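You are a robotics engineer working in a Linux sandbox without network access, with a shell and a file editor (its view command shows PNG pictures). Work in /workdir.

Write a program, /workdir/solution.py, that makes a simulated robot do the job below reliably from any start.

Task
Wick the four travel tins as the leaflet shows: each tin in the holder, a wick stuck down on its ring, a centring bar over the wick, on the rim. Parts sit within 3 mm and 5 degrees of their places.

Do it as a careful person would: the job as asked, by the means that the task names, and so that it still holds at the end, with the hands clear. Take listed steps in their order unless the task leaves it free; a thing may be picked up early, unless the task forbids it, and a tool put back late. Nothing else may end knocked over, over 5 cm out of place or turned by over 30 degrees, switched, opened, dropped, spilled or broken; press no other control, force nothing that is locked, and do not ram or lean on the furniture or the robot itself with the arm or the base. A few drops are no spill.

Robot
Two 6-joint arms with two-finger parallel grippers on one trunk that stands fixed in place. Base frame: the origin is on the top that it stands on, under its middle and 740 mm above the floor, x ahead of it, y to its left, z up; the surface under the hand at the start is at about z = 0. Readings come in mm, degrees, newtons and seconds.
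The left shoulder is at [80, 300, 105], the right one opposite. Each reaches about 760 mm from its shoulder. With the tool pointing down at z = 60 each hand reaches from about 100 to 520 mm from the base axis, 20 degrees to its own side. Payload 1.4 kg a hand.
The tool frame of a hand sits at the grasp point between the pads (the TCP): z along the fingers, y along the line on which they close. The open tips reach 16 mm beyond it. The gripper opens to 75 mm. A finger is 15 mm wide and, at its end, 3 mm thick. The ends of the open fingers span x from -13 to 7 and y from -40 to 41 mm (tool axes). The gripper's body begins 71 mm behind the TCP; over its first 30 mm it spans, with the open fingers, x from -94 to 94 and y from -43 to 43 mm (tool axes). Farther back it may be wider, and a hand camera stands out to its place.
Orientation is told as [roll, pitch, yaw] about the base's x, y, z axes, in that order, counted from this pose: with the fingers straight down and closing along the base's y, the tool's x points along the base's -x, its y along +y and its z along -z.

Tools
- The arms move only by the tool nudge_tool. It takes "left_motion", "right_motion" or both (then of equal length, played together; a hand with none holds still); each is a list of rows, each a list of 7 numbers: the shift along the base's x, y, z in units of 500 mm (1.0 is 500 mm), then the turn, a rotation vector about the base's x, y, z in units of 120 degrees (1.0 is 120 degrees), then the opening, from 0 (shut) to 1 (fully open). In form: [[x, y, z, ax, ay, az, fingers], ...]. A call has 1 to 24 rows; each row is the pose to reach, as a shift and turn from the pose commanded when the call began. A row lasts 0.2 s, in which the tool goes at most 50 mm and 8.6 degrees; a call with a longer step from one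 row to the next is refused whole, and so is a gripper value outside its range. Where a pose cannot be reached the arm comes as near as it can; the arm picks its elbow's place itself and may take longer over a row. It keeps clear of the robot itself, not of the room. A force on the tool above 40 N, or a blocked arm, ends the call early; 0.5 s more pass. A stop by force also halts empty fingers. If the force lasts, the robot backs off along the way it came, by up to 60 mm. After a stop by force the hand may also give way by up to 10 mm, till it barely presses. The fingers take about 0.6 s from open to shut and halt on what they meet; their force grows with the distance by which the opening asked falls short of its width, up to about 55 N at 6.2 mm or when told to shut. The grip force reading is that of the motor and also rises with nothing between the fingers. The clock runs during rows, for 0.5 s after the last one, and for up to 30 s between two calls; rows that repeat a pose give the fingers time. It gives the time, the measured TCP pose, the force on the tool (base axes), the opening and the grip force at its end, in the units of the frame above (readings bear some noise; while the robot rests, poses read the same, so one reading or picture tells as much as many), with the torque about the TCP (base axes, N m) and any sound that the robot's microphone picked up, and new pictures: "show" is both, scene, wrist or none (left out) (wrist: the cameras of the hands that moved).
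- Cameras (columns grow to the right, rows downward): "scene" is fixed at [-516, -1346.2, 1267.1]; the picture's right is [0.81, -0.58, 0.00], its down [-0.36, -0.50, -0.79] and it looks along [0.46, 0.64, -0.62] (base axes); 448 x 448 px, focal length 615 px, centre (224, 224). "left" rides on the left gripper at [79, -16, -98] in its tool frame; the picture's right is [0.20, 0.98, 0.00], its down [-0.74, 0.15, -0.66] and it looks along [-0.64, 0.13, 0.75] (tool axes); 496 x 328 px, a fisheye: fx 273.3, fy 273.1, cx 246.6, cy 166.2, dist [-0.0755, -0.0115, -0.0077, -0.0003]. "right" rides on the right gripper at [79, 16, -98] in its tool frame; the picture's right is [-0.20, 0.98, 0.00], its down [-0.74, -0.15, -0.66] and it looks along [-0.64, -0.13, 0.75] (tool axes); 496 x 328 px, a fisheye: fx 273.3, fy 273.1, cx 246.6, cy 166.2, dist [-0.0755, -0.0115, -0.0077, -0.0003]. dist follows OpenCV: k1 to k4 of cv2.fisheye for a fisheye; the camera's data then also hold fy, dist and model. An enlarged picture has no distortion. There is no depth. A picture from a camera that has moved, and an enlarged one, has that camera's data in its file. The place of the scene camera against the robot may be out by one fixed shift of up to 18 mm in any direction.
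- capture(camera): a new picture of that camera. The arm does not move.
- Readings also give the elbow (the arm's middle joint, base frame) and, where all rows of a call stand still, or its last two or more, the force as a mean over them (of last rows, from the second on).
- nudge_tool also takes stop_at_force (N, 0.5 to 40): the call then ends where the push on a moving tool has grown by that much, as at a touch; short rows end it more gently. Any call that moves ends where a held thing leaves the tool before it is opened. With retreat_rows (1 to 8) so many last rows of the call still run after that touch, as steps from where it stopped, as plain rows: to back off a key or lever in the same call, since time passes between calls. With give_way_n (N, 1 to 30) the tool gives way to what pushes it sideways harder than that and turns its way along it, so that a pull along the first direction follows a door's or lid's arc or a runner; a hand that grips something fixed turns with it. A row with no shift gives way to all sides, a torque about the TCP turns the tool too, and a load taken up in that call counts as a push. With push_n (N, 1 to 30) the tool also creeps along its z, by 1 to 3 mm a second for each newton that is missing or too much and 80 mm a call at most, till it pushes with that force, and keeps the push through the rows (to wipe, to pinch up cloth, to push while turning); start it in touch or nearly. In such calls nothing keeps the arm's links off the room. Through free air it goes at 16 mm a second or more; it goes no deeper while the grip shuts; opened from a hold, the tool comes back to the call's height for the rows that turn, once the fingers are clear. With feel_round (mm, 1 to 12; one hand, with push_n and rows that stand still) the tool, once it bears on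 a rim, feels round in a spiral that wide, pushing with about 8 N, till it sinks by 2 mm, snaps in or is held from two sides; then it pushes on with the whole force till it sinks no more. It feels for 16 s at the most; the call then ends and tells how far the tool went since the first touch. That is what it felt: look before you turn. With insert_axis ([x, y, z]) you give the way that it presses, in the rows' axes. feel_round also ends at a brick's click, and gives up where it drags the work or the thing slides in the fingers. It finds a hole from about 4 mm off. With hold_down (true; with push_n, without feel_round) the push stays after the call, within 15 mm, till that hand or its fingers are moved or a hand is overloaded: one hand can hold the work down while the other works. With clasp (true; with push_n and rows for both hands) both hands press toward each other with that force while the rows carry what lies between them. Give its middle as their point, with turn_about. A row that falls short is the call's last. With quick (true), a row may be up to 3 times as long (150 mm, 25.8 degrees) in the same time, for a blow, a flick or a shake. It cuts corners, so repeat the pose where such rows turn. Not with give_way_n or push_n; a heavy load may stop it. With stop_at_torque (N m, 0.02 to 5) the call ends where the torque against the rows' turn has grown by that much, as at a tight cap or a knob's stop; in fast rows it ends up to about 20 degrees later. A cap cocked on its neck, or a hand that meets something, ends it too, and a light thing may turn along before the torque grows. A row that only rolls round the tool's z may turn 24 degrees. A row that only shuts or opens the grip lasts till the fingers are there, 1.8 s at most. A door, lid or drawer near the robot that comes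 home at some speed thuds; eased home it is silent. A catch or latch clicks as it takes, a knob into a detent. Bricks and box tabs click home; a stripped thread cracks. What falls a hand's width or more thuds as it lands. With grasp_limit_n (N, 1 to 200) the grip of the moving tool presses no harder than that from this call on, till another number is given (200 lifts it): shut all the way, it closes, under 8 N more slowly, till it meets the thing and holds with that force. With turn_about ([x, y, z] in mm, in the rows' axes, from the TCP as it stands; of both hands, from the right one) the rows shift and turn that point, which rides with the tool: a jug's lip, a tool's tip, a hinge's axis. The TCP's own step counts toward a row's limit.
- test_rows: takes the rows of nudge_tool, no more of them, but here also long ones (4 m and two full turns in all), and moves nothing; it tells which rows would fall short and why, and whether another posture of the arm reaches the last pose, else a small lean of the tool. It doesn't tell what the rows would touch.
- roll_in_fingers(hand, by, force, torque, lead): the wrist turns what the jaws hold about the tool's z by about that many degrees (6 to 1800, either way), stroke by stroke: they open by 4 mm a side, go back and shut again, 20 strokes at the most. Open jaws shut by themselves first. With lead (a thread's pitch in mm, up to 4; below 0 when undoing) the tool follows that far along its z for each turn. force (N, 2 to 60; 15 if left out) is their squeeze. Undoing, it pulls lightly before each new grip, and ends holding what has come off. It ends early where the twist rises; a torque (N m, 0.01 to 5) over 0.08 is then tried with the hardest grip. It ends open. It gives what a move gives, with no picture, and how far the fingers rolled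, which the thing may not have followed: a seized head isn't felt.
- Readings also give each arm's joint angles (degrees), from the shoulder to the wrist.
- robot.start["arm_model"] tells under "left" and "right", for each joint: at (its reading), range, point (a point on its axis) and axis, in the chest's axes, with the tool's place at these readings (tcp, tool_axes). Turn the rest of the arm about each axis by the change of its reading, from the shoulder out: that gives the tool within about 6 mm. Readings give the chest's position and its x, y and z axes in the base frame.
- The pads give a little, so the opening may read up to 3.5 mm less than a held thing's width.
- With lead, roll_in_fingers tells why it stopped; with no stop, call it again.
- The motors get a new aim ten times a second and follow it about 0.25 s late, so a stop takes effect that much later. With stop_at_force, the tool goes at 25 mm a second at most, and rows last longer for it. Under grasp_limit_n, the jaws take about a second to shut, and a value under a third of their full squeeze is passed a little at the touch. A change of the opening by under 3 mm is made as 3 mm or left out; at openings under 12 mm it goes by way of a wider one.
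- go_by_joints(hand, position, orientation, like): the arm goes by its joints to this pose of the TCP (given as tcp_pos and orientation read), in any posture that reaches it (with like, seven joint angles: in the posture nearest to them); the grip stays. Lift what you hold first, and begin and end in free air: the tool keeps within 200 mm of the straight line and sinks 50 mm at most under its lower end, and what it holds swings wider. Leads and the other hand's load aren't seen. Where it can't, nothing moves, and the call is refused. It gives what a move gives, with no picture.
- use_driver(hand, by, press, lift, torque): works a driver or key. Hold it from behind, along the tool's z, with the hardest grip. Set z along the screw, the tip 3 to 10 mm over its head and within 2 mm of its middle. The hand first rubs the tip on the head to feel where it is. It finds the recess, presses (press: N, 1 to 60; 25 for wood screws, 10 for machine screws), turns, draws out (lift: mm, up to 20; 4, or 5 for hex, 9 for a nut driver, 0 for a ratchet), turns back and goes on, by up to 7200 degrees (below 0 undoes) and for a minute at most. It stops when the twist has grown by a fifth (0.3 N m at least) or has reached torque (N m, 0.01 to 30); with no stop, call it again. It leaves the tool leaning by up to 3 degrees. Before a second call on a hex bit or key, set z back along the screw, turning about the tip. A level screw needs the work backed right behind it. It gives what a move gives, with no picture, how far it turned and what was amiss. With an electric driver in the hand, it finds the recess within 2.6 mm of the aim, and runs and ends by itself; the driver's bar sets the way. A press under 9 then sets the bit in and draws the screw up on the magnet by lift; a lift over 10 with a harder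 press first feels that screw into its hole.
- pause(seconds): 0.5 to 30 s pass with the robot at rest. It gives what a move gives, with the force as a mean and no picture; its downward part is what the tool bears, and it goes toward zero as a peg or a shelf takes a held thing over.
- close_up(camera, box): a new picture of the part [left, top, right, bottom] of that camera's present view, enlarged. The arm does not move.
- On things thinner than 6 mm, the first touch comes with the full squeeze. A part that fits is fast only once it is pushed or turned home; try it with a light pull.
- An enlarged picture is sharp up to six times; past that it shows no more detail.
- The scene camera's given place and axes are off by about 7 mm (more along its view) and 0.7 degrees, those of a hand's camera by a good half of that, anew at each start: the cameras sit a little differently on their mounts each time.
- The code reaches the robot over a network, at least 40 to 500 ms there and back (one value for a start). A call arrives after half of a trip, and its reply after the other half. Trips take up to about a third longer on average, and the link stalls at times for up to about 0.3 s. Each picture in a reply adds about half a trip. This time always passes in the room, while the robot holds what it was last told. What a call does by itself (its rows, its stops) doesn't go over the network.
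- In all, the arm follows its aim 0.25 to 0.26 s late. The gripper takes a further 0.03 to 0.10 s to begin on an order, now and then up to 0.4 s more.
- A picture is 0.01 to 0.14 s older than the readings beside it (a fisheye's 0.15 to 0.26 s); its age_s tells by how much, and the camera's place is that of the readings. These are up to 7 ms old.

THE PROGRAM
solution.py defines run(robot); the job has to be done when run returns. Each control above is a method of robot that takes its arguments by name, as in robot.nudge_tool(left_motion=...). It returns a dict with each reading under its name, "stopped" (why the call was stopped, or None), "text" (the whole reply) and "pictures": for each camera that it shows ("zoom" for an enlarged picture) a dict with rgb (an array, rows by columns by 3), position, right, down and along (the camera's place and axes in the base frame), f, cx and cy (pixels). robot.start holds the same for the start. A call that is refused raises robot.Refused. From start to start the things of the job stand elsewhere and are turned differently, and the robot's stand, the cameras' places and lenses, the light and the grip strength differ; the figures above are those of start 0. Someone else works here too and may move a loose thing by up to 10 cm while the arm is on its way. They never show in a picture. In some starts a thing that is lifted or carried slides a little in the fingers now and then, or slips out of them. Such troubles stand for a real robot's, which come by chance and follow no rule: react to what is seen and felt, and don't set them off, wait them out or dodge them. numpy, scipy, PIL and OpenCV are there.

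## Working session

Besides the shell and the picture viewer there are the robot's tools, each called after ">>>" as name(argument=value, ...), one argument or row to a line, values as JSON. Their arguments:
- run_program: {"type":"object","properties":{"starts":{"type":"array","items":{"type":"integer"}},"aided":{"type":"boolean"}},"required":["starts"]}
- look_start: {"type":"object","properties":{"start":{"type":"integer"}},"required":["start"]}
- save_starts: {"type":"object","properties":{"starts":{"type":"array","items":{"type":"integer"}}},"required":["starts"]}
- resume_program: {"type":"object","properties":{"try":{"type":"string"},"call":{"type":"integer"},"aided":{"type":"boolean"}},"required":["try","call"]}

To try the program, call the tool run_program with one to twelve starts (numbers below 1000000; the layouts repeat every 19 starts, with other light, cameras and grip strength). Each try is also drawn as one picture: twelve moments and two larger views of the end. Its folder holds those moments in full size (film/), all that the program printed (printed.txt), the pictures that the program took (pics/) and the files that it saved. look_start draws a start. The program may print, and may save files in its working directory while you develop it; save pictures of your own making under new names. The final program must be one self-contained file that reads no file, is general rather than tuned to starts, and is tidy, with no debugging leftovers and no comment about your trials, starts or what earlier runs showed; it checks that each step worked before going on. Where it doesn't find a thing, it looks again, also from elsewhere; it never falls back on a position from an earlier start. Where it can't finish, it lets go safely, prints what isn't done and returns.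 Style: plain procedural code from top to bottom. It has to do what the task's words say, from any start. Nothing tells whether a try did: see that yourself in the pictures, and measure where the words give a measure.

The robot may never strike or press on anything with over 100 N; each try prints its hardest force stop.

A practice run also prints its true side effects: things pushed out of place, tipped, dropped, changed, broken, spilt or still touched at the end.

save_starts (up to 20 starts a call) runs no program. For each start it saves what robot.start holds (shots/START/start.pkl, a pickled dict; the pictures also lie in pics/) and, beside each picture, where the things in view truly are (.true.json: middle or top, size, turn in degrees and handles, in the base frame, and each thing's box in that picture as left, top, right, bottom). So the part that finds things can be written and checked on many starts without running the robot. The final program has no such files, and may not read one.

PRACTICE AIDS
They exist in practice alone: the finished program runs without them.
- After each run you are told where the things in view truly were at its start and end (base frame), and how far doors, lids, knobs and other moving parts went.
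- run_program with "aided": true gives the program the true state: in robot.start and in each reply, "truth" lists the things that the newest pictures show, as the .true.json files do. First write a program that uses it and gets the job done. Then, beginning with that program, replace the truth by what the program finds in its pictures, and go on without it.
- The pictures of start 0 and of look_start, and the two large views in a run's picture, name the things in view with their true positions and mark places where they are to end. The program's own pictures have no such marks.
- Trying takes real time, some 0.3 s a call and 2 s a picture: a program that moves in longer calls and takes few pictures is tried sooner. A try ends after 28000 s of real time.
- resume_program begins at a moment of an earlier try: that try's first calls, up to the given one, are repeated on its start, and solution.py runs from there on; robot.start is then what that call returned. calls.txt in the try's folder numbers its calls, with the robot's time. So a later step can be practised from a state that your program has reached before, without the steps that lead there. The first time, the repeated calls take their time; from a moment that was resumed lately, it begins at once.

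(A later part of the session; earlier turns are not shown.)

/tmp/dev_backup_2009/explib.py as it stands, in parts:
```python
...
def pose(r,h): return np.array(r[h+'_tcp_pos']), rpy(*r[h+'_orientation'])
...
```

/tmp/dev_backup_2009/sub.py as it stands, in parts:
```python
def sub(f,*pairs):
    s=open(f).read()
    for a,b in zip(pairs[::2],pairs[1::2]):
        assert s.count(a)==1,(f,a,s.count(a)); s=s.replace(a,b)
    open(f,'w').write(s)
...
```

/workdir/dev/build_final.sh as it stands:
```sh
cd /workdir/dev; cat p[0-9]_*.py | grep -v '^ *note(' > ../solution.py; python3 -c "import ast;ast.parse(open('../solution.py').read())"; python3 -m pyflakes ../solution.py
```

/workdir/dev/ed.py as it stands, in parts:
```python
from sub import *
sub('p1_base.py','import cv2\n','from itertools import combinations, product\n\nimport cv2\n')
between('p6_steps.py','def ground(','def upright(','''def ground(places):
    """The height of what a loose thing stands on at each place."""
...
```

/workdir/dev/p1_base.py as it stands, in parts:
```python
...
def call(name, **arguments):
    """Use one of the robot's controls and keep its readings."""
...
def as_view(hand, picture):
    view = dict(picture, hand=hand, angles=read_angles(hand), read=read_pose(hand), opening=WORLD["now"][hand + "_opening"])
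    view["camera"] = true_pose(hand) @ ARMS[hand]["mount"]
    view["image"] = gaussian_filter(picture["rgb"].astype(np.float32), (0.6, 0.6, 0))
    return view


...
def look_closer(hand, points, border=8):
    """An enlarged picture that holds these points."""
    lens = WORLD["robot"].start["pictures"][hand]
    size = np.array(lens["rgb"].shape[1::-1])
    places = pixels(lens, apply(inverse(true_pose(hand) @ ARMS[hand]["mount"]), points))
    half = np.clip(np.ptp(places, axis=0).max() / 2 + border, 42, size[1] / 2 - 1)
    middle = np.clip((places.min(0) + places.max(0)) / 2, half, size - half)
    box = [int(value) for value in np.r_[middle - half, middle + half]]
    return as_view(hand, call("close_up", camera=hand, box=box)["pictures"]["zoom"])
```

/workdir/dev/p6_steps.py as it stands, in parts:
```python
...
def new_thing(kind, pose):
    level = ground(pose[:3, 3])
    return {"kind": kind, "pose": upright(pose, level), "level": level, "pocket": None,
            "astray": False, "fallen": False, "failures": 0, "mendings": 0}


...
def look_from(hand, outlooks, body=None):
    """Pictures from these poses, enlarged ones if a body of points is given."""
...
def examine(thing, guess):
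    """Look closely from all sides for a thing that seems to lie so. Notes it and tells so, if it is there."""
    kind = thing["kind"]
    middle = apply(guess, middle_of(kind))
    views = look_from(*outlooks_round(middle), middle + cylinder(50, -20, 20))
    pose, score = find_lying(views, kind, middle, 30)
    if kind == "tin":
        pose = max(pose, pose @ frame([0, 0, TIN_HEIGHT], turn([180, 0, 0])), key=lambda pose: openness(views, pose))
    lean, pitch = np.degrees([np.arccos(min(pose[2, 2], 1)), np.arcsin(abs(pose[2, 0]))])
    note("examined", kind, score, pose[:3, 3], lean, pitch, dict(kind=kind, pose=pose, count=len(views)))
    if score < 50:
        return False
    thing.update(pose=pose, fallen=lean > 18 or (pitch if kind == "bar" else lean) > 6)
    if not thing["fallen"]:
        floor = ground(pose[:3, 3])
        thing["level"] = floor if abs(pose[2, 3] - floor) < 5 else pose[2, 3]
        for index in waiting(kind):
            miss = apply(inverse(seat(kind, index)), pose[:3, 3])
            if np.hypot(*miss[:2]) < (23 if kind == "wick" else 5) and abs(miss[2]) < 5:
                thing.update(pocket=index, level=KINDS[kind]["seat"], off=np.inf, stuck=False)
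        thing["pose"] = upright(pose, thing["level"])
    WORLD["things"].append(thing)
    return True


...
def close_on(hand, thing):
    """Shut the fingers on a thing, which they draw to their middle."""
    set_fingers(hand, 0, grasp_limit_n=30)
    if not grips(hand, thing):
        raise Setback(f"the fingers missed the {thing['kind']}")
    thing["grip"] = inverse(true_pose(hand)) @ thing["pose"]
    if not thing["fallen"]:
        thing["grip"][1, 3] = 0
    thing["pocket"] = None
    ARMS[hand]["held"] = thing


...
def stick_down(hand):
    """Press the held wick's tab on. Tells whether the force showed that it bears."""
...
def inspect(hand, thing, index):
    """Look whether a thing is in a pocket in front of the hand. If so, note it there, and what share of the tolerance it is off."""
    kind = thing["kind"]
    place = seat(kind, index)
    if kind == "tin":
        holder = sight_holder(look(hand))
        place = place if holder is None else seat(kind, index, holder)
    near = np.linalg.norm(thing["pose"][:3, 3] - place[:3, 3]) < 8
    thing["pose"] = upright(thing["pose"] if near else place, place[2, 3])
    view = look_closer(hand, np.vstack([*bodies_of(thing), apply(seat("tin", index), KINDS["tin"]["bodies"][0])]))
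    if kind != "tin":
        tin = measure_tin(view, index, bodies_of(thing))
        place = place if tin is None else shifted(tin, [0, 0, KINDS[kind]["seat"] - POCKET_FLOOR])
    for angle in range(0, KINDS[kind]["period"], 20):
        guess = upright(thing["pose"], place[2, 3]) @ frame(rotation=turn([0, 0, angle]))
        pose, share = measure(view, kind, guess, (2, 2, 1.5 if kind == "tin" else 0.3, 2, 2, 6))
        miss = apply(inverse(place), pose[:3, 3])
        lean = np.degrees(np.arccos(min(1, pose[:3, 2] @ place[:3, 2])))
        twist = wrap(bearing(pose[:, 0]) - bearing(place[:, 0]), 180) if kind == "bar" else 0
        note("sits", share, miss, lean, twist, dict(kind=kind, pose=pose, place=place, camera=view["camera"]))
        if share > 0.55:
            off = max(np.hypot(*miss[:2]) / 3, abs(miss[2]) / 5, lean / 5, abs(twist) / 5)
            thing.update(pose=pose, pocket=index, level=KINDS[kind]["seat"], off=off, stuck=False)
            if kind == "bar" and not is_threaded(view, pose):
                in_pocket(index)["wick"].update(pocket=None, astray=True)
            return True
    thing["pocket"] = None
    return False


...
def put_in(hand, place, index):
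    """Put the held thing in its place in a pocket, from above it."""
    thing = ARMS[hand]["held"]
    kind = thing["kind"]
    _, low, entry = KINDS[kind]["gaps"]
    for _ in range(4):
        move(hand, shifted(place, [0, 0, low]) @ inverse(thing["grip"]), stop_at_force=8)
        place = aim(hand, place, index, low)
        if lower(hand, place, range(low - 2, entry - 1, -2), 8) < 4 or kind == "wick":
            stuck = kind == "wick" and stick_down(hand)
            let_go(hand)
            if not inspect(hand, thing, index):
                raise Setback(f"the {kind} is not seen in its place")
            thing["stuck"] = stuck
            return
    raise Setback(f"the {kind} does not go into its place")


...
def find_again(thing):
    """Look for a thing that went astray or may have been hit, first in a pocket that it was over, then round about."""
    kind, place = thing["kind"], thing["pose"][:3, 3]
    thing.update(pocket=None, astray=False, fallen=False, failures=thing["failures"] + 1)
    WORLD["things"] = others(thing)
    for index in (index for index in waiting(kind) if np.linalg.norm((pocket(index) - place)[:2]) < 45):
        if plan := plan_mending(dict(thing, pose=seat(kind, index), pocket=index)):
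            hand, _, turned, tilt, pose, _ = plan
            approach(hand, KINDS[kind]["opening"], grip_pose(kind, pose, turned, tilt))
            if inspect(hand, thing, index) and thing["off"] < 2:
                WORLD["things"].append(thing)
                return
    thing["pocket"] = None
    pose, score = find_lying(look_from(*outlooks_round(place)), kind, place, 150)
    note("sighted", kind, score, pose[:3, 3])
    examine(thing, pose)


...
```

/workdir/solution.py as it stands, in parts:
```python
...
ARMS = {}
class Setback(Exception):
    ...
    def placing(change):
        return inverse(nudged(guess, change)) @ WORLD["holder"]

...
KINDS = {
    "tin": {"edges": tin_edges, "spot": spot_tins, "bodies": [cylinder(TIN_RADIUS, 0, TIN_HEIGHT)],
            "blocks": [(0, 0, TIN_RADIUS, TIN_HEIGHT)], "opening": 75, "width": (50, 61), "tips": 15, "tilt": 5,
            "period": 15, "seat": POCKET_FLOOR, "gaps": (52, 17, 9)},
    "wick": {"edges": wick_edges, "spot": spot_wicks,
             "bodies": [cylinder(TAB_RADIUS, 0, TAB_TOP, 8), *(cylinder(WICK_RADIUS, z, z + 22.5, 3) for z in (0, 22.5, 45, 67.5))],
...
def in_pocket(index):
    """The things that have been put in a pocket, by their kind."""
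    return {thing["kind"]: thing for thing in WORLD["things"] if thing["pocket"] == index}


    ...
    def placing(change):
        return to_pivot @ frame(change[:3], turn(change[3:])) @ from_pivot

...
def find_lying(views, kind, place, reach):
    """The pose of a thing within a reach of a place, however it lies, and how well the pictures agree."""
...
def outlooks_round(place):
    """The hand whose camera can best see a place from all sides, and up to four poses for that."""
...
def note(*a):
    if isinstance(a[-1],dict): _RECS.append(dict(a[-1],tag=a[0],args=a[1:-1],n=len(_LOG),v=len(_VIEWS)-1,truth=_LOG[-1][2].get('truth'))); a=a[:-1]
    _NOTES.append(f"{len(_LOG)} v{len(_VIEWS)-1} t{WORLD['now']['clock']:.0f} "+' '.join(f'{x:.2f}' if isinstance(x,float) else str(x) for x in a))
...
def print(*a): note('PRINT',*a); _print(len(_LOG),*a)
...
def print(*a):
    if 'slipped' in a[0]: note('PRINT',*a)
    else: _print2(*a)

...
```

```bash
cd /workdir/dev; cat p4_tumbled.py; cat dbg.py sub.py
```

```text
# ---------------------------------------------------------------- finding things however they lie

# For each kind: its rods (radius, from z, to z), hollows of the same form, bricks (lower and upper corner) and points of its core;
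# the holds on it (pose of the pads, their depth beyond the TCP, turns of the tool, least and greatest tilt) and the openings for them;
# and the lean from which it still rights itself.
SHAPES = {
    "tin": {"rods": [(TIN_RADIUS, 0, TIN_HEIGHT)], "hollows": [(TIN_RADIUS - 1.5, TIN_FLOOR, 60), (RING_INSIDE + 0.7, TIN_FLOOR, 60)],
            "bricks": [], "core": np.zeros((0, 3)),
            "holds": [(frame([0, 0, z]), depth, range(0, 360, 15), 0, 180) for z, depth in ((20, 5), (25, 9))],
            "openings": (75,), "topples": 35},
    "wick": {"rods": [(TAB_RADIUS, 0.5, 1.5), (WICK_RADIUS, TAB_TOP, WICK_LENGTH)], "hollows": [],
             "bricks": [], "core": np.linspace([0, 0, 8], [0, 0, 86], 9),
             "holds": [(frame([0, 0, z]), 11, range(0, 360, 15), 0, 140) for z in (35, 52, 70)],
             "openings": (24, 13), "topples": 10},
    "bar": {"rods": [(HUB_RADIUS, LIP_DEPTH, BAR_HEIGHT)], "hollows": [(HOLE_RADIUS, BAR_HEIGHT, 60), (6.3, LIP_DEPTH, LIP_DEPTH)],
            "bricks": [((-ARM_LENGTH, -ARM_HALF_WIDTH, LIP_DEPTH), (ARM_LENGTH, ARM_HALF_WIDTH, ARM_TOP)),
                       *(((x, -ARM_HALF_WIDTH, 0), (x + 3, ARM_HALF_WIDTH, ARM_TOP)) for x in (-ARM_LENGTH, ARM_LENGTH - 3))],
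            "core": np.linspace([-32, 0, 7.5], [32, 0, 7.5], 9),
            "holds": [(frame([0, 0, 18]), 11, (90, 270), 0, 70), (frame([0, 0, 19.5]), 11, (90, 270), 80, 110),
                      (frame([0, 0, 14], turn([90, 0, 0])), 12, (0, 180), 0, 180),
                      *((frame([x, 0, z]), 10, (0, 180), 0, 180) for x, z in ((0, 11), (-27, 7), (27, 7))),
                      *((frame([x, 0, 7.5], turn([roll, 0, 0])), 10, (0, 180), 0, 180) for x in (-25, 25) for roll in (45, 90, 135))],
            "openings": (36, 26), "topples": 20},
}
SIGHTS = unit(np.array([(np.sqrt(1 - z * z) * np.cos(2.4 * k), np.sqrt(1 - z * z) * np.sin(2.4 * k), z)
                        for k, z in enumerate(np.linspace(-0.998, 0.998, 400))]))


def is_solid(shape, points):
    """Which points lie well inside a shape."""
    radius, z = np.hypot(points[..., 0], points[..., 1]), points[..., 2]
    solid = np.zeros(z.shape, bool)
    for size, low, high in shape["rods"]:
        solid |= (radius < size - 0.4) & (z > low + 0.2) & (z < high - 0.2)
    for low, high in shape["bricks"]:
        solid |= ((points > np.add(low, 0.2)) & (points < np.add(high, -0.2))).all(-1)
    for size, low, high in shape["hollows"]:
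        solid &= (radius > size + 0.2) | (z < low - 0.2) | (z > high)
    return solid


def outlines(kind):
    """For each direction of sight, a kind's visible edges as 64 pieces: their middles and their courses."""
    shape = SHAPES[kind]
    if "outlines" not in shape:
        ends = [(size, z) for size, *heights in shape["rods"] for z in heights] + [hollow[:2] for hollow in shape["hollows"]]
        edges = [circle([0, 0, z], size, int(np.pi * size), None) for size, z in ends]
        for corners in (np.array(list(product(*zip(*brick)))) for brick in shape["bricks"]):
            edges += [line(a, b, int(np.linalg.norm(b - a) / 2), None) for a, b in combinations(corners, 2) if (a != b).sum() == 1]
        shape["outlines"] = []
        for eye in 250 * SIGHTS:
            flanks = [edge for rod in shape["rods"] for edge in flank_edges(eye, *rod, int((rod[2] - rod[1]) / 2), None)]
            points, tangents, _ = joined(edges + flanks)
            shown = np.flatnonzero(~is_solid(shape, points + unit(eye - points) * np.arange(0, 72, 0.8)[:, None, None]).any(0))
            chosen = shown[np.linspace(0, len(shown) - 1, 64).astype(int)]
            shape["outlines"].append((points[chosen], tangents[chosen] * len(shown) / 32))
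        shape["outlines"] = np.array(shape["outlines"], np.float32)
    return shape["outlines"]


def outline_places(view, kind, poses, stride=1):
    """Where the pieces of a thing's edges lie in a picture at each of these poses, and their courses as complex numbers."""
    poses = (inverse(view["camera"]) @ poses).astype(np.float32)
    eyes = -np.einsum("nij,ni->nj", poses[:, :3, :3], poses[:, :3, 3])
    edges = outlines(kind)[(eyes @ SIGHTS.T).argmax(1), :, ::stride] @ poses[:, None, :3, :3].transpose(0, 1, 3, 2)
    points = edges[:, 0] + poses[:, None, :3, 3]
    places = pixels(view, points)
    return places, (pixels(view, points + edges[:, 1]) - places) @ [1, 1j]


def disc(radius):
    return cv2.getStructuringElement(cv2.MORPH_ELLIPSE, (2 * round(radius) + 1,) * 2)


def accounted_for(view, kind, scale, things):
    """Mask of the picture's parts where something known could be taken for a stray thing of this kind."""
    alike = [body for thing in things if kind in ("tin", thing["kind"]) for body in bodies_of(thing)]
    mask = outline_mask(view, alike, round(3 * scale)).astype(np.uint8)
    lines = [(WORLD["holder"], holder_edges() + rectangle(45, 195, HOLDER_TOP, 2, None) + rectangle(45, 195, 0, 2, None))]
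    if kind != "bar":
        rims = [circle([0, 0, TIN_HEIGHT], TIN_RADIUS, 90, None), circle([0, 0, TIN_FLOOR], RING_INSIDE, 20, None)]
        lines += [(thing["pose"], rims) for thing in things if thing["kind"] == "tin"]
        lines += [(WORLD["plate"], rectangle(100, half, PLATE_TOP - 2, 2, None)) for half in (18, 22, 26, 30)]
    for place in np.clip(project(view, np.vstack([apply(pose, joined(edges)[0]) for pose, edges in lines])), -999, 999):
        cv2.circle(mask, (int(place[0]), int(place[1])), round(2.5 * scale), 1, -1)
    table = np.array([on_level(view, np.dstack(np.indices(mask.shape)[::-1]) + 0.5, z) for z in (0, BAR_HEIGHT * (kind == "bar"))])
    return (mask > 0) | (from_map("clutter", table).max(0) < 8) | (from_map("seen", table[0]) < 0.5) | hand_mask(view)


def evidence_in(view, kind, place, things):
    """What a picture tells of a stray thing near a place: its scale, the edges that may be the thing's (as doubled angles),
    where it could show any, and how far each pixel lies from the thing's colour."""
    scale = view["f"] / np.linalg.norm(place - view["camera"][:3, 3])
    logs = against_table(view)
    field = -np.square(cv2.Sobel(logs, -1, 1, 0) + 1j * cv2.Sobel(logs, -1, 0, 1)).mean(-1)
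    field *= np.tanh(abs(field) / 0.12) / (abs(field) + 1e-9)
    red, light, blue = np.moveaxis(logs, -1, 0)
    wood = outline_mask(view, [apply(WORLD["holder"], box(45, 195, 0, HOLDER_TOP))])
    orange = (red - blue > np.where(wood, 1.15, 0.9)) & (red - light > np.where(wood, 0.62, 0.45))
    pale = cv2.morphologyEx(blue, cv2.MORPH_TOPHAT, disc(4 * scale)) > 0.12
    likely = cv2.dilate({"tin": ~orange, "wick": pale, "bar": orange}[kind].astype(np.uint8), disc(1 + scale))
    coloured = {"tin": ~orange, "wick": (red - light > 0.12) & (blue - light > -0.22) & (light > -0.3), "bar": orange}[kind]
    usable = ~accounted_for(view, kind, scale, things)
    hidden = hand_mask(view) | outline_mask(view, [body for thing in things if thing["kind"] == "tin" for body in bodies_of(thing)], 0)
    return {"view": view, "scale": scale, "edges": field * usable * np.maximum(likely, 0.3 * (kind == "wick")), "usable": usable,
            "off colour": distance_transform_edt(~(coloured | hidden)) / scale}


def softened(evidence, blur):
    """The same evidence, for poses that may be off by about so many mm."""
    edges, width = evidence["edges"], blur * evidence["scale"]
    edges = cv2.GaussianBlur(np.dstack([edges.real, edges.imag]).astype(np.float32), (0, 0), width) @ [1, 1j] * np.hypot(1, width)
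    return evidence | {"edges": edges / np.maximum(1, abs(edges)), "off colour": np.minimum(evidence["off colour"] / blur / 2, 1)}


def looked_up(image, places):
    """The values of a picture at these places, zero outside it."""
    columns, rows = np.moveaxis(np.clip(places + 1, 0, np.array(image.shape[::-1]) + 1).astype(np.int32), -1, 0)
    return np.pad(image, 1)[rows, columns]


def agreement(evidence, kind, poses, stride):
    """For each pose, the length in mm over which the thing's edges run along those of a picture,
    less some for the rest of them and for wrong colours."""
    core = SHAPES[kind]["core"] @ poses[:, :3, :3].transpose(0, 2, 1) + poses[:, None, :3, 3]
    scores = []
    for each in evidence:
        places, courses = outline_places(each["view"], kind, poses, stride)
        lengths = abs(courses) + 1e-6
        along = (looked_up(each["edges"], places) * courses.conj() ** 2).real / lengths
        scores.append((along - 0.25 * lengths * looked_up(each["usable"], places)).sum(1) * stride / each["scale"]
                      - 10 * looked_up(each["off colour"], project(each["view"], core)).sum(1))
    lowest = (poses[:, 2, :3] @ np.vstack(KINDS[kind]["bodies"]).T).min(1) + poses[:, 2, 3]
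    return np.mean(scores, 0) - 10 * np.maximum(0, -6 - lowest)


def middle_of(kind):
    body = np.vstack(KINDS[kind]["bodies"])
    return (body.min(0) + body.max(0)) / 2


def climb(evidence, kind, poses, blurs):
    """Shake many poses, ever more finely, towards the pictures' edges. Gives the best one and its agreement."""
    rng = np.random.default_rng(0)
    middle = middle_of(kind)
    count = 400
    for blur in blurs:
        soft = [softened(each, blur) for each in evidence]
        stride = 2 if blur > 2 else 1
        scores = np.concatenate([agreement(soft, kind, part, stride) for part in np.array_split(poses, len(poses) // 5000 + 1)])
        best = np.argsort(-scores)[:count]
        poses, scores = poses[best], scores[best]
        for _ in range(4):
            tries = 2400 // len(poses)
            changes = np.tile(np.eye(4), (tries * len(poses), 1, 1))
            steps = rng.normal(size=(len(changes), 6)) * blur * rng.choice([0.3, 0.7, 2], (len(changes), 6), p=[0.5, 0.4, 0.1])
            flips = np.eye(3)[0] * rng.choice([0, 90, 180, 270], (len(changes), 1), p=[0.85, 0.05, 0.05, 0.05])
            changes[:, :3, :3] = turn(steps[:, 3:] * [3 if kind == "bar" else 1.5, 1.5, 1.5]) @ turn(flips)
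            changes[:, :3, 3] = steps[:, :3] + middle - changes[:, :3, :3] @ middle
            shaken = np.repeat(poses, tries, 0) @ changes
            gains = agreement(soft, kind, shaken, stride).reshape(len(poses), tries)
            better = gains.max(1) > scores
            poses[better] = shaken.reshape(len(poses), tries, 4, 4)[np.arange(len(poses)), gains.argmax(1)][better]
            scores = np.maximum(scores, gains.max(1))
        count = max(count // 2, 20)
    return poses[scores.argmax()], scores.max()


def find_lying(views, kind, place, reach):
    """The pose of a thing within a reach of a place, however it lies, and how well the pictures agree."""
    rng = np.random.default_rng(0)
    count = 60000
    evidence = [evidence_in(view, kind, place, others()) for view in views]
    spots = np.r_[place[:2], 0] + rng.uniform(-reach, reach, (count, 3)) * [1, 1, 0]
    floor = ground(spots)
    lure = 1
    for each in evidence:
        density = cv2.GaussianBlur(np.where(each["usable"], abs(each["edges"]) * each["scale"], 0.05), (0, 0), 12 * each["scale"])
        lure *= 0.06 + np.minimum(looked_up(density - 0.05, project(each["view"], spots + (floor[:, None] + 15) * [0, 0, 1])), 0.1)
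    chosen = rng.choice(count, count, p=lure / lure.sum())
    resting = np.array([turn([angle, 0, 0]) for angle in (0, 90, 180)])[rng.integers(3, size=count)]
    turns = turn(rng.normal(size=(count, 3)) * rng.choice([2, 15, 60], (count, 1))) @ turn(rng.uniform(0, 360, (count, 1)) * [0, 0, 1]) @ resting
    poses = np.tile(np.eye(4), (count, 1, 1))
    poses[:, :3, :3] = turns
    poses[:, :3, 3] = spots[chosen] - turns @ middle_of(kind)
    poses[:, 2, 3] = floor[chosen] - (turns[:, 2] @ np.vstack(KINDS[kind]["bodies"]).T).min(1) + rng.uniform(-1, 1, count) * rng.choice([0, 16], count)
    return climb(evidence, kind, poses, (4, 3, 2.2, 1.6, 1.2, 0.9))


def openness(views, pose):
    """How much a tin's top looks like its open end: with the black ring deep inside, or else matt grey and no mirror."""
    rings, tints = [], []
    for view in views:
        eye = apply(inverse(pose), view["camera"][:3, 3])
        if eye[2] - TIN_HEIGHT > 0.15 * np.linalg.norm(eye):
            logs, kernel = against_table(view), disc(1.5 * view["f"] / np.linalg.norm(eye))
            dark = cv2.dilate(cv2.morphologyEx(logs[..., 1], cv2.MORPH_BLACKHAT, kernel), kernel)
            rings.extend(looked_up(dark, project(view, apply(pose, tin_edges(eye)[-1][0]))))
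            tints.extend(looked_up(logs[..., 0] - logs[..., 1], project(view, apply(pose, cylinder(16, TIN_HEIGHT, TIN_HEIGHT)))))
    if len(rings) > 8:
        return 2 if np.median(rings) > 0.7 else -2
    return max(-1, 1 - abs(np.median(tints) - 0.3) / 0.06) if tints else 0


def level_shift(view, thing):
    """By how much a picture shows a thing to lie beside its noted place, if it shows it well."""
    shifts = np.array(list(product(np.arange(-9, 9.1, 0.75), np.arange(-9, 9.1, 0.75), [0])))
    evidence = softened(evidence_in(view, thing["kind"], thing["pose"][:3, 3], others(thing)), 1.2)
    poses = np.array([shifted(thing["pose"], shift) for shift in shifts])
    scores = agreement([evidence], thing["kind"], poses, 1) - np.square(shifts).sum(1) / 4
    note("shift", shifts[scores.argmax()], scores.max())
    return shifts[scores.argmax()] * (scores.max() > 20)


import pickle as _pk, traceback as _tb, time as _time
np.set_printoptions(suppress=True,linewidth=200,precision=1)
_LOG=[]; _NOTES=[]; _VIEWS=[]
_call=call
def call(name, **a):
    r=_call(name, **a)
    _LOG.append((name,a,{k:v for k,v in r.items() if k not in('pictures','arm_model')}))
    if r.get('stopped') and 'stop_at_force' not in a: note('STOPPED',r['stopped'])
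    extra=[l for l in r['text'].split('\n') if not l.startswith(('left_','right_','chest','clock','stop')) and 'joints allow' not in l and l.strip()]
    if extra and name=='nudge_tool': note('TEXT',extra)
    return r
_RECS=[]
def note(*a):
    if isinstance(a[-1],dict): _RECS.append(dict(a[-1],tag=a[0],args=a[1:-1],n=len(_LOG),v=len(_VIEWS)-1,truth=_LOG[-1][2].get('truth'))); a=a[:-1]
    _NOTES.append(f"{len(_LOG)} v{len(_VIEWS)-1} t{WORLD['now']['clock']:.0f} "+' '.join(f'{x:.2f}' if isinstance(x,float) else str(x) for x in a))
_as_view=as_view
def as_view(hand,picture):
    v=_as_view(hand,picture); v['n']=len(_LOG)
    d={k:x for k,x in v.items() if k!='image'}; d['mount']=ARMS[hand]['mount'].copy(); d['errors']=ARMS[hand]['errors'].copy(); d['things']=[dict(t) for t in WORLD['things']]
    d['rgb']=cv2.imencode('.png',v['rgb'])[1]
    _VIEWS.append(d)
    return v
_print=print
def print(*a): note('PRINT',*a); _print(len(_LOG),*a)
_run=run
def run(robot):
    t0=_time.process_time()
    try: _run(robot)
    except Exception: print(_tb.format_exc()[-700:])
    finally:
        _print('clock',WORLD['now']['clock'],'calls',len(_LOG),'views',len(_VIEWS),'cpu',round(_time.process_time()-t0))
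        open('notes.txt','w').write('\n'.join(_NOTES)+'\n')
        _pk.dump(dict(log=_LOG,recs=_RECS,views=_VIEWS,arms={h:{k:v for k,v in a.items() if k!='views'} for h,a in ARMS.items()},world={k:v for k,v in WORLD.items() if k not in('robot','now')}),open('log.pkl','wb'))
def sub(f,*pairs):
    s=open(f).read()
    for a,b in zip(pairs[::2],pairs[1::2]):
        assert s.count(a)==1,(f,a,s.count(a)); s=s.replace(a,b)
    open(f,'w').write(s)
def between(f,a,b,new):
    s=open(f).read(); i=s.index(a); j=s.index(b,i+1) if b else len(s); open(f,'w').write(s[:i]+new+s[j:])
```

```bash
cd /workdir/dev; cat p5_plan.py
```

```text
# ---------------------------------------------------------------- planning

TURNS, TILTS = np.arange(0, 360, 15), np.array([-20, -10, 0, 6, 11, 17, 23, 29, 35])
LEANS = np.array([frame(rotation=turn([side, 0, 0])) @ tool_pose([0, 0, 0], 0, tilt)
                  for side in (-55, -40, -25, -12, 0, 12, 25, 40, 55) for tilt in range(-60, 61, 5)])
NO_WAY, DETOUR = 1000.0, 60.0


def hand_balls(hand, opening):
    """Balls (x, y, z, radius) in the tool's frame that the hand fills."""
    finger = [(2, 2, 13, 3), (-1, 3, 3, 6), (-5, 6, -10, 10), (-11, 10, -28, 17), (-18, 14, -48, 23), (-25, 15, -62, 27)]
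    balls = [(x, side * (opening / 2 + y), z, radius) for x, y, z, radius in finger for side in (-1, 1)]
    balls += [(x, side * 18, -92, 31) for x in (-20, -65) for side in (-1, 1)]
    return np.array(balls + [(-44, 0, -135, 40), (-44, 0, -175, 45), (35, 0, -105, 25), (*ARMS[hand]["mount"][:2, 3], -105, 30)])


def leaning_balls(hand, opening):
    """The hand's balls with the room that it needs over the table when it leans far."""
    back = [(-88, side * 26, -58, 16) for side in (-1, 1)]
    return np.vstack([hand_balls(hand, opening), back]) * [1, 1, 1, 1.25]


def blocks_of(things):
    """What stands on the table, as rows of x, y, yaw, half length, half width, rounding and top."""
    placed = [(WORLD["holder"], (45, 195, 0, HOLDER_TOP)), (WORLD["plate"], (100, 30, 0, PLATE_TOP))]
    placed += [(thing["pose"], block) for thing in things if not thing["fallen"] for block in KINDS[thing["kind"]]["blocks"]]
    blocks = [(*pose[:2, 3], bearing(pose[:, 0]), *block[:3], pose[2, 3] + block[3]) for pose, block in placed]
    for body in (body for thing in things if thing["fallen"] for body in bodies_of(thing)):
        middle, (length, width), yaw = cv2.minAreaRect(body[:, :2].astype(np.float32))
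        blocks.append((*middle, yaw, length / 2, width / 2, 0, body[:, 2].max()))
    return blocks


def distances(points, blocks):
    """From each point to each block."""
    x, y, yaw, length, width, rounding, top = np.array(blocks).T
    east, north = points[..., :1] - x, points[..., 1:2] - y
    along = abs(east * np.cos(np.radians(yaw)) + north * np.sin(np.radians(yaw))) - length
    across = abs(north * np.cos(np.radians(yaw)) - east * np.sin(np.radians(yaw))) - width
    beside = np.hypot(np.maximum(along, 0), np.maximum(across, 0)) - rounding
    above = points[..., 2:] - top
    return np.hypot(np.maximum(beside, 0), np.maximum(above, 0)) + np.minimum(np.maximum(beside, above), 0)


def map_clutter(views):
    """Note how far each place lies from what is neither bare table nor a part of the job."""
    grid, shares = top_view(views, 0, cell=5)
    known = distances(grid, blocks_of(WORLD["things"])).min(-1) < 14
    other = (shares[..., SEEN] - shares[..., GREEN] > 0.6) & ~known
    other = cv2.morphologyEx(other.astype(np.uint8), cv2.MORPH_OPEN, np.ones((11, 11), np.uint8)) > 0
    WORLD["clutter"] = 5 * (distance_transform_edt(~other) - distance_transform_edt(other))
    WORLD["seen"] = shares[..., SEEN]


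def from_map(name, points):
    cells = (points[..., :2] - TABLE_MIDDLE + TABLE_HALF) / 5
    return map_coordinates(WORLD[name], np.moveaxis(cells, -1, 0), order=1, mode="nearest")


def crowding(hand, poses, balls, things):
    """For each tool pose a cost for coming near to anything, and the least clearance."""
    points = balls[:, :3] @ poses[:, :3, :3].transpose(0, 2, 1) + poses[:, None, :3, 3]
    other = HANDS[hand == "left"]
    robot = [(*base_of(hand)[:2], 0, 0, 0, 53, 135), (*base_of(other)[:2], 0, 0, 0, 65, 450),
             (*(base_of(hand) + base_of(other))[:2] / 2 - [60, 0], 0, 0, 0, 50, 600)]
    clear = (distances(points, blocks_of(things) + robot) - balls[:, 3:]).min(1)
    beside = from_map("clutter", points) - balls[:, 3]
    clear = np.c_[clear, (beside + points[..., 2] / 2.7).min(1) - 3]
    cost = np.square(np.maximum(0, 20 - clear)).sum(1) / 8 + np.maximum(0, 25 - beside.min(1)) / 6
    return cost, clear.min(1)


def lowest(poses, balls):
    """For each tool pose, the height of the lowest point of these balls."""
    return (poses[:, 2, :3] @ balls[:, :3].T + poses[:, 2, 3:] - balls[:, 3]).min(1)


def pose_costs(hand, tools, shifts, opening, things):
    """A cost for each tool pose, by its joint limits and its clearance there and at some shifts from there."""
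    poses = np.array([tools] * len(shifts))
    for row, shift in zip(poses, shifts):
        row[:, :3, 3] += shift
    angles, margin = posture(hand, poses.reshape(-1, 4, 4))
    cost, clear = crowding(hand, poses.reshape(-1, 4, 4), hand_balls(hand, opening), things)
    cost += np.square(np.maximum(0, 9 - margin)) / 2 + np.square(angles[:, 5] / 40) + NO_WAY * ((margin < 2) | (clear < 0))
    return cost.reshape(len(shifts), -1).max(0)


def grip_pose(kind, pose, turned, tilt):
    """The tool's pose on an upright thing. Unless in line with a bar, the fingers stay above its arms."""
    tips = KINDS[kind]["tips"] if turned % KINDS[kind]["period"] == 0 else ARM_TOP + 2
    pads = tips + 8 * np.cos(np.radians(tilt)) + 6 * abs(np.sin(np.radians(tilt)))
    return tool_pose(pose[:3, 3] + [0, 0, pads], bearing(pose[:, 0]) + turned, tilt) @ frame([0, 0, -8])


def backed_off(tool, by=52):
    return tool @ frame([0, 0, -by])


def staleness(hand, kind, tools):
    """For each tool pose, a cost for the times that this hand has gone for such a thing in about that way."""
    return sum(15 * (np.linalg.norm((tools - tool)[:, :3, 3], axis=1) < 25) * (tools[:, :3, 1] @ tool[:3, 1] > 0.7)
               for tool in ARMS[hand]["tried"][kind])


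def grip_costs(hand, kind, pose, things, gap=0):
    """Costs of all turns and tilts of the tool on a thing at this pose, which is carried to or from a gap above it."""
    if np.linalg.norm(pose[:3, 3] - base_of(hand)) > 640:
        return np.full((len(TURNS), len(TILTS)), NO_WAY)
    tools = np.array([grip_pose(kind, pose, turned, tilt) for turned in TURNS for tilt in TILTS])
    shifts = [0, -52 * tools[:, :3, 2], [0, 0, max(gap, 12)]]
    costs = pose_costs(hand, tools, shifts, KINDS[kind]["opening"], things) + staleness(hand, kind, tools)
    for neighbour in (thing for thing in things if thing["kind"] == kind == "wick"):
        apart = neighbour["pose"][:3, 3] - pose[:3, 3]
        costs += 25 * ((abs(tools[:, :3, 1] @ apart) < 20) & (np.linalg.norm(apart) < 70))
    return costs.reshape(len(TURNS), len(TILTS))


def best_grip(kind, taking, putting):
    """The cost, turn and tilt of the best grip for both taking a thing and putting it down, in any of its like turns."""
    like = range(0, len(TURNS), KINDS[kind]["period"] // 15)
    costs = taking + np.min([np.roll(putting, step, 0) for step in like], 0) + np.square((TILTS - KINDS[kind]["tilt"]) / 5)
    costs += 8 * (TURNS % KINDS[kind]["period"] > 0)[:, None]
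    turned, tilt = np.unravel_index(costs.argmin(), costs.shape)
    return costs[turned, tilt], TURNS[turned], TILTS[tilt]


def others(thing=None, index=None):
    """All things but this one and those in this pocket."""
    return [each for each in WORLD["things"] if each is not thing and (index is None or each["pocket"] != index)]


def seat(kind, index, holder=None):
    """The pose that a thing is to have in a pocket."""
    return (WORLD["holder"] if holder is None else holder) @ frame([0, (index - 1.5) * POCKET_PITCH, KINDS[kind]["seat"]])


def plan_transfer(kind, things, pockets):
    """Choose the next thing and its pocket. Gives the hand, the thing, the turn and tilt of the grip, and the pose and pocket to go to."""
    taking = [{hand: grip_costs(hand, kind, thing["pose"], others(thing)) for hand in HANDS} for thing in things]
    putting = [{hand: grip_costs(hand, kind, seat(kind, index), others(index=index), KINDS[kind]["gaps"][0]) for hand in HANDS}
               for index in pockets]
    plans = [[min((*best_grip(kind, take[hand], put[hand]), hand) for hand in HANDS) for put in putting] for take in taking]
    costs = np.array([[plan[0] for plan in row] for row in plans]) + [[10 * thing["failures"]] for thing in things]
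    pairs = sorted(zip(*linear_sum_assignment(np.minimum(costs, 2 * DETOUR))), key=lambda pair: costs[pair])
    for row, column in pairs:
        cost, turned, tilt, hand = plans[row][column]
        if cost > DETOUR and kind != "wick":
            detour = plan_detour(things[row], taking[row], putting[column])
            if detour[0] + DETOUR / 2 < min(cost, NO_WAY):
                return detour[1:]
        if cost < NO_WAY:
            return hand, things[row], turned, tilt, seat(kind, pockets[column]), pockets[column]
    return None


def plan_mending(thing):
    """The plan for taking hold of a thing that sits wrongly in its pocket, or None."""
    kind, index = thing["kind"], thing["pocket"]
    cost, turned, tilt, hand = min((*best_grip(kind, *(grip_costs(hand, kind, pose, others(index=index))
                                                       for pose in (thing["pose"], seat(kind, index)))), hand) for hand in HANDS)
    return (hand, thing, turned, tilt, seat(kind, index), index) if cost < NO_WAY else None


def free_places(thing, hands):
    """Poses on bare table for setting a thing down, those handiest to these hands first."""
    places = np.array([(x, y, 0.0) for x in range(100, 480, 20) for y in range(-600, 600, 20)])
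    room = np.minimum(distances(places, blocks_of(others(thing))).min(1), from_map("clutter", places) - 20)
    cost = sum(np.square((np.linalg.norm(places - base_of(hand), axis=1) - 310) / 60) for hand in hands)
    cost += np.square(np.maximum(0, 85 - room) / 10)
    cost += NO_WAY * ((room < 50) | (from_map("seen", places) < 0.9))
    poses = []
    while not poses or (cost.min() < NO_WAY and len(poses) < 3):
        place = places[cost.argmin()]
        poses.append(frame(place, turn([0, 0, bearing(place - base_of(hands[-1]))])))
        cost[np.linalg.norm(places - place, axis=1) < 70] = np.inf
    return poses


def plan_detour(thing, taking, putting):
    """The best plan for setting a thing down on the way, to be taken anew; its cost comes first."""
    kind, plans = thing["kind"], [(NO_WAY,)]
    for giver in (hand for hand in HANDS if taking[hand].min() < NO_WAY):
        taker = min(HANDS, key=lambda hand: best_grip(kind, 0, putting[hand])[0])
        for pose in free_places(thing, (giver, taker)):
            cost, turned, tilt = best_grip(kind, taking[giver], grip_costs(giver, kind, pose, others(thing), 40))
            cost += best_grip(kind, grip_costs(taker, kind, pose, others(thing)), putting[taker])[0]
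            plans.append((cost, giver, thing, turned, tilt, pose, None))
    return min(plans, key=lambda plan: plan[0])


def best_putting(hand, pose, index, gap):
    """Of the like turns of a pose, the one in which the hand can best put down what it holds."""
    thing = ARMS[hand]["held"]
    poses = np.array([pose @ frame(rotation=turn([0, 0, angle])) for angle in range(0, 360, KINDS[thing["kind"]]["period"])])
    tools = poses @ inverse(thing["grip"])
    costs = pose_costs(hand, tools, [0, -52 * tools[:, :3, 2], [0, 0, gap]], KINDS[thing["kind"]]["opening"], others(thing, index))
    if costs.min() > 1.5 * NO_WAY:
        raise Setback(f"the {thing['kind']} cannot be put down as it is held")
    return poses[costs.argmin()]


def release_costs(hand, kind, grips):
    """For each grip and each lean of the tool, a cost for setting a thing down so, and the tool's height for it."""
    ups = LEANS[:, 2, :3]
    body = np.vstack(KINDS[kind]["bodies"]) @ grips[:, :3, :3].transpose(0, 2, 1) + grips[:, None, :3, 3]
    touching = -(body @ ups.T).min(1)
    heights = np.maximum(touching, -lowest(LEANS, leaning_balls(hand, KINDS[kind]["opening"])))
    lean = np.degrees(np.arccos(np.clip(grips[:, :3, 2] @ ups.T, -1, 1)))
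    if kind == "bar":
        lean += np.maximum(0, abs(grips[:, :3, 0] @ ups.T) - 0.2) * lean
    return 20 * lean / SHAPES[kind]["topples"] + np.square((heights - touching) / 4) + 25 * (1 + ups[:, 2]), heights


def plan_righting(thing):
    """The hand, its opening and the tool's pose for taking a fallen thing so that it can be stood up, or None."""
    kind, plans = thing["kind"], []
    tools = thing["pose"] @ np.array([pads @ tool_pose([0, 0, 0], turned, sign * tilt) @ frame([0, 0, -depth])
                                      for pads, depth, turns, least, most in SHAPES[kind]["holds"]
                                      for turned in turns for tilt in range(least, most + 1, 10) for sign in (-1, 1)])
    tools = tools[(tools[:, 2, 2] < -0.6) & (abs(tools[:, 2, 1]) < 0.8)]
    for hand, opening in product(HANDS if len(tools) else (), SHAPES[kind]["openings"]):
        balls = leaning_balls(hand, opening)
        tips = balls[:2, :3] @ tools[:, :3, :3].transpose(0, 2, 1) + tools[:, None, :3, 3]
        rise = np.maximum(0, (ground(tips) + 3.5 - tips[..., 2]).max(1))
        raised = np.array([shifted(tool, [0, 0, min(by, 5)]) for tool, by in zip(tools, rise)])
        costs = pose_costs(hand, raised, [0, -52 * tools[:, :3, 2]], opening, others(thing)) / 2 + staleness(hand, kind, raised)
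        costs += NO_WAY * (lowest(raised, balls) < -0.5) + np.minimum(rise, 5) + 40 * np.square(tools[:, 2, 1]) + 25 * (1 + tools[:, 2, 2])
        costs += release_costs(hand, kind, np.linalg.inv(raised) @ thing["pose"])[0].min(1) + 3 * (KINDS[kind]["opening"] - opening)
        plans.append((costs.min(), hand, opening, raised[costs.argmin()]))
    plans = [plan for plan in plans if plan[0] < NO_WAY / 2]
    return min(plans, key=lambda plan: plan[0])[1:] if plans else None


def best_release(hand):
    """The tool's pose for setting the held thing down on bare table: upright, or else nearly, its top not away from the arm."""
    thing = ARMS[hand]["held"]
    kind, plans = thing["kind"], []
    (costs,), (heights,) = release_costs(hand, kind, thing["grip"][None])
    places = free_places(thing, [hand])
    for lean in np.argsort(costs)[:12]:
        offset = apply(LEANS[lean] @ thing["grip"], middle_of(kind))
        tools = np.array([place @ frame(rotation=turn([0, 0, heading])) @ shifted(LEANS[lean], [*-offset[:2], heights[lean]])
                          for place in places for heading in TURNS])
        total = costs[lean] + pose_costs(hand, tools, [0, -52 * tools[:, :3, 2], [0, 0, 50]], KINDS[kind]["opening"], others(thing))
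        total += 40 * np.maximum(0, ((tools @ thing["grip"])[:, :3, 2] * unit(tools[:, :3, 3] - base_of(hand)))[:, :2].sum(1))
        plans.append((total.min(), tools[total.argmin()]))
    return min(plans, key=lambda plan: plan[0])[1]


def outlooks_round(place):
    """The hand whose camera can best see a place from all sides, and up to four poses for that."""
    rounds = []
    headings, tilts = np.array(list(product(TURNS, (-5, 5, 15, 25, 40)))).T
    tools = np.array([tool_pose([*place[:2], 15], heading, tilt) @ frame([40, 0, -160]) for heading, tilt in zip(headings, tilts)])
    for hand in HANDS:
        costs = pose_costs(hand, tools, [0], 75, others()) + np.square((tilts - 8) / 7)
        chosen, total = [], 0
        while len(chosen) < 4 and costs.min() < NO_WAY:
            chosen.append(costs.argmin())
            total += costs.min()
            costs = costs + np.maximum(0, 75 - abs(wrap(headings - headings[chosen[-1]])))
        outlooks = sorted(tools[chosen], key=lambda tool: posture(hand, tool)[0][0, 5])
        total += NO_WAY * (4 - len(chosen)) + 20 * ARMS[hand]["parked"] + np.linalg.norm(place - base_of(hand)) / 3
        rounds.append((total, hand, outlooks))
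    return min(rounds, key=lambda each: each[0])[1:]


def swing(hand, angles):
    """Go to these joint readings, turning all joints evenly."""
    start = read_angles(hand)
    poses = forward(hand, np.linspace(start, angles, 9))[0]
    steps = np.array([difference(*pair) for pair in zip(poses[1:], poses)])
    count = 8 * max(np.linalg.norm(steps[:, :3], axis=1).max() / 36, np.linalg.norm(steps[:, 3:], axis=1).max() / 7)
    follow(hand, forward(hand, np.linspace(start, angles, int(count) + 2)[1:])[0])


def drawn_in(hand, pose, height, pull):
    """Joint readings for a pose that is raised to a height and pulled towards the middle of the arm's reach."""
    out = (pose[:3, 3] - base_of(hand)) * [1, 1, 0]
    shift = unit(out) * np.clip(270 - np.linalg.norm(out), -pull, pull) + [0, 0, max(0, height - pose[2, 3])]
    limits = ARMS[hand]["range"]
    return np.clip(posture(hand, shifted(pose, shift))[0][0], limits[:, 0] + 2.5, limits[:, 1] - 2.5)


def travel(hand, goal):
    """Go to a pose by the best of several routes over what stands on the table."""
    arm = ARMS[hand]
    arm["parked"] = False
    balls = hand_balls(hand, WORLD["now"][hand + "_opening"])
    if arm["held"]:
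        load = apply(arm["held"]["grip"], np.vstack(KINDS[arm["held"]["kind"]]["bodies"]))
        balls = np.vstack([balls, np.c_[load, np.ones(len(load))]])
    start, end = read_angles(hand), drawn_in(hand, goal, 0, 0)
    note("travel", float(np.linalg.norm((true_poses(hand, end[None], arm["errors"])[0] - goal)[:3, 3])))
    if np.linalg.norm((true_poses(hand, end[None], arm["errors"])[0] - goal)[:3, 3]) > 40:
        raise Setback(f"the {hand} hand does not reach its goal")
    routes = [[start, end]]
    for height in (0, 105, 150, 205):
        first, last = ([drawn_in(hand, pose, height, pull) for pull in (0, 50, 150)] for pose in (true_pose(hand), goal))
        routes += [[start, a, *corner, b, end] for a in first for b in last
                   for corner in ([], [np.r_[a[0], b[1:]]], [np.r_[b[0], a[1:]]])]

    def route_cost(route):
        counts = [int(abs(b - a).max() / 2.5) + 2 for a, b in zip(route, route[1:])]
        angles = np.vstack([np.linspace(a, b, count) for a, b, count in zip(route, route[1:], counts)])
        poses = true_poses(hand, angles, arm["errors"])
        cost, clear = crowding(hand, poses, balls, others(arm["held"]))
        cost += np.square(np.maximum(0, 48 - lowest(poses, balls))) / 8 + np.maximum(0, 38 - angles[:, 2]) + 200 * (clear < 4)
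        steps = np.linalg.norm(np.diff(poses[:, :3, 3], axis=0), axis=1) + np.linalg.norm(np.diff(poses[:, :3, 0], axis=0), axis=1) * 80
        return steps @ (2 + cost[1:]) + 60 * len(route)

    for angles in min(routes, key=route_cost)[1:]:
        if abs(angles - read_angles(hand)).max() > 1:
            swing(hand, angles)
        if abs(angles - read_angles(hand)).max() > 15:
            raise Setback(f"the {hand} arm was held up on its way")
```

```bash
cd /workdir/dev; mkdir -p v6; cp p*.py v6/; python3 - <<'E'
from sub import sub
sub('p6_steps.py',
'''"astray": False, "fallen": False, "failures": 0, "mendings": 0}''','''"astray": False, "fallen": False, "stuck": False, "failures": 0, "mendings": 0}''',
'''thing.update(pose=pose, fallen=lean > 18 or (pitch if kind == "bar" else lean) > 6)''','''thing.update(pose=pose, stuck=False, fallen=lean > 18 or (pitch if kind == "bar" else lean) > 6)''',
'''thing.update(pocket=index, level=KINDS[kind]["seat"], off=np.inf, stuck=False)''','''thing.update(pocket=index, level=KINDS[kind]["seat"], off=np.inf)''',
'''    thing["pocket"] = None
    ARMS[hand]["held"] = thing''','''    thing.update(pocket=None, stuck=False)
    ARMS[hand]["held"] = thing''',
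'''thing.update(pose=pose, pocket=index, level=KINDS[kind]["seat"], off=off, stuck=False)''','''thing.update(pose=pose, pocket=index, level=KINDS[kind]["seat"], off=off)''',
'''            stuck = kind == "wick" and stick_down(hand)
''','''            thing["stuck"] = kind == "wick" and stick_down(hand)
''',
'''            thing["stuck"] = stuck
            return
''','''            return
    if kind == "bar":
        in_pocket(index)["wick"]["astray"] = True
''',
'''    pose, score = find_lying(look_from(*outlooks_round(place)), kind, place, 150)
    note("sighted", kind, score, pose[:3, 3])
    examine(thing, pose)''','''    examine(thing, find_lying(look_from(*outlooks_round(place)), kind, place, 150)[0])''')
E
grep -n 'note(' p*.py | wc -l
cat > unused.py <<'E'
import ast,sys,builtins
src=open('/workdir/solution.py').read(); t=ast.parse(src)
loads={n.id for n in ast.walk(t) if isinstance(n,ast.Name) and isinstance(n.ctx,ast.Load)}
top=set()
for n in t.body:
    if isinstance(n,(ast.FunctionDef,ast.ClassDef)): names=[n.name]
    elif isinstance(n,ast.Assign): names=[x.id for x in ast.walk(n) if isinstance(x,ast.Name) and isinstance(x.ctx,ast.Store)]
    elif isinstance(n,(ast.Import,ast.ImportFrom)): names=[a.asname or a.name for a in n.names]
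    else: names=[]
    top|=set(names)
    for k in names:
        if k not in loads: print('unused top',k)
for f in t.body:
    if isinstance(f,ast.FunctionDef):
        st={n.id for n in ast.walk(f) if isinstance(n,ast.Name) and isinstance(n.ctx,ast.Store)}|{a.arg for a in ast.walk(f) if isinstance(a,ast.arg)}|{g.name for g in ast.walk(f) if isinstance(g,ast.FunctionDef) and g is not f}|{h.name for h in ast.walk(f) if isinstance(h,ast.ExceptHandler) and h.name}
        ld={n.id for n in ast.walk(f) if isinstance(n,ast.Name) and isinstance(n.ctx,ast.Load)}
        for k in st-ld-{'_'}: print('unused local',f.name,k)
        for k in ld-st-top-set(dir(builtins)): print('undefined',f.name,k)
        for k in (st&top): print('shadows',f.name,k)
print(max(map(len,src.split('\n'))),len(src.split('\n')))
E
sh build_final.sh 2>&1 | grep -v pyflakes; python3 unused.py
```

```text
17
unused top run
shadows tool_pose tilt
shadows wrap angle
shadows squared_up right
shadows set_up_arm side
shadows joint_angles around
shadows camera_rates k
shadows between count
shadows between k
shadows between angle
shadows pixels angle
shadows pixels z
shadows pixels x
shadows rays angle
shadows look_closer box
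shadows circle count
shadows circle angle
shadows line count
shadows cylinder count
shadows cylinder z
shadows hand_mask side
shadows hand_mask z
shadows hand_mask x
shadows find_edges k
shadows find_fingertips x
shadows top_view k
shadows stencil x
shadows spot_bars around
shadows spot_wicks around
shadows flank_edges count
shadows flank_edges side
shadows tip_edge side
shadows tip_edge angle
shadows box z
shadows is_solid z
shadows outlines z
shadows accounted_for z
shadows agreement lowest
shadows climb count
shadows find_lying count
shadows find_lying angle
shadows hand_balls side
shadows hand_balls z
shadows hand_balls x
shadows leaning_balls side
shadows distances x
shadows grip_pose tilt
shadows grip_costs tilt
shadows best_grip tilt
shadows plan_transfer take
shadows plan_transfer tilt
shadows plan_mending tilt
shadows free_places x
shadows plan_detour tilt
shadows best_putting angle
shadows release_costs grips
shadows plan_righting tilt
shadows plan_righting depth
shadows outlooks_round tilt
shadows swing count
shadows travel count
shadows around side
shadows around tilt
shadows around angle
shadows take tilt
shadows inspect angle
shadows transfer tilt
shadows find_again tilt
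151 1932
```

```bash
cd /workdir/dev; python3 - <<'E'
import re
from sub import sub
def rx(f,*pairs):
    s=open(f).read()
    for a,b in zip(pairs[::2],pairs[1::2]): s=re.sub(a,b,s)
    open(f,'w').write(s)
rx('p6_steps.py',r'\bcount\(kind\)','in_stock(kind)',r'\baround\(hand','about_base(hand',r'\bright\(thing','stand_up(thing')
rx('p5_plan.py',r'\blowest\(','bottom(',r'take\[hand\], put\[hand\]','source[hand], target[hand]',r'for put in putting\] for take in taking','for target in putting] for source in taking')
sub('p1_base.py','''    box = [int(value) for value in np.r_[middle - half, middle + half]]
    return as_view(hand, call("close_up", camera=hand, box=box)''','''    corners = [int(value) for value in np.r_[middle - half, middle + half]]
    return as_view(hand, call("close_up", camera=hand, box=corners)''')
s=open('p5_plan.py').read()
i=s.index('def release_costs'); j=s.index('def plan_righting')
s=s[:i]+s[i:j].replace('grips','holds').replace('For each grip and','For each hold on a thing and')+s[j:]
open('p5_plan.py','w').write(s)
s=open('p1_base.py').read()
if not s.startswith('"""'):
    s='''"""Wick four travel tins: tins into the holder, wicks stuck down on the rings, centring bars over the wicks.

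The hand cameras find the parts and guide every taking and placing. The holder's edges serve to learn by how much
the arms' readings are off. Each part is looked at after it is placed, and taken again if it is off or was lost.
"""
'''+s
    open('p1_base.py','w').write(s)
E
sh build_final.sh 2>&1 | grep -v pyflakes; python3 unused.py | grep -v ' \(x\|z\|k\|side\|tilt\|angle\|depth\)$'; grep -n 'note\b\|_LOG\|truth\|open(' ../solution.py
```

```text
unused top run
151 1937
1697:    """Look whether a thing is in a pocket in front of the hand. If so, note it there, and what share of the tolerance it is off."""
```

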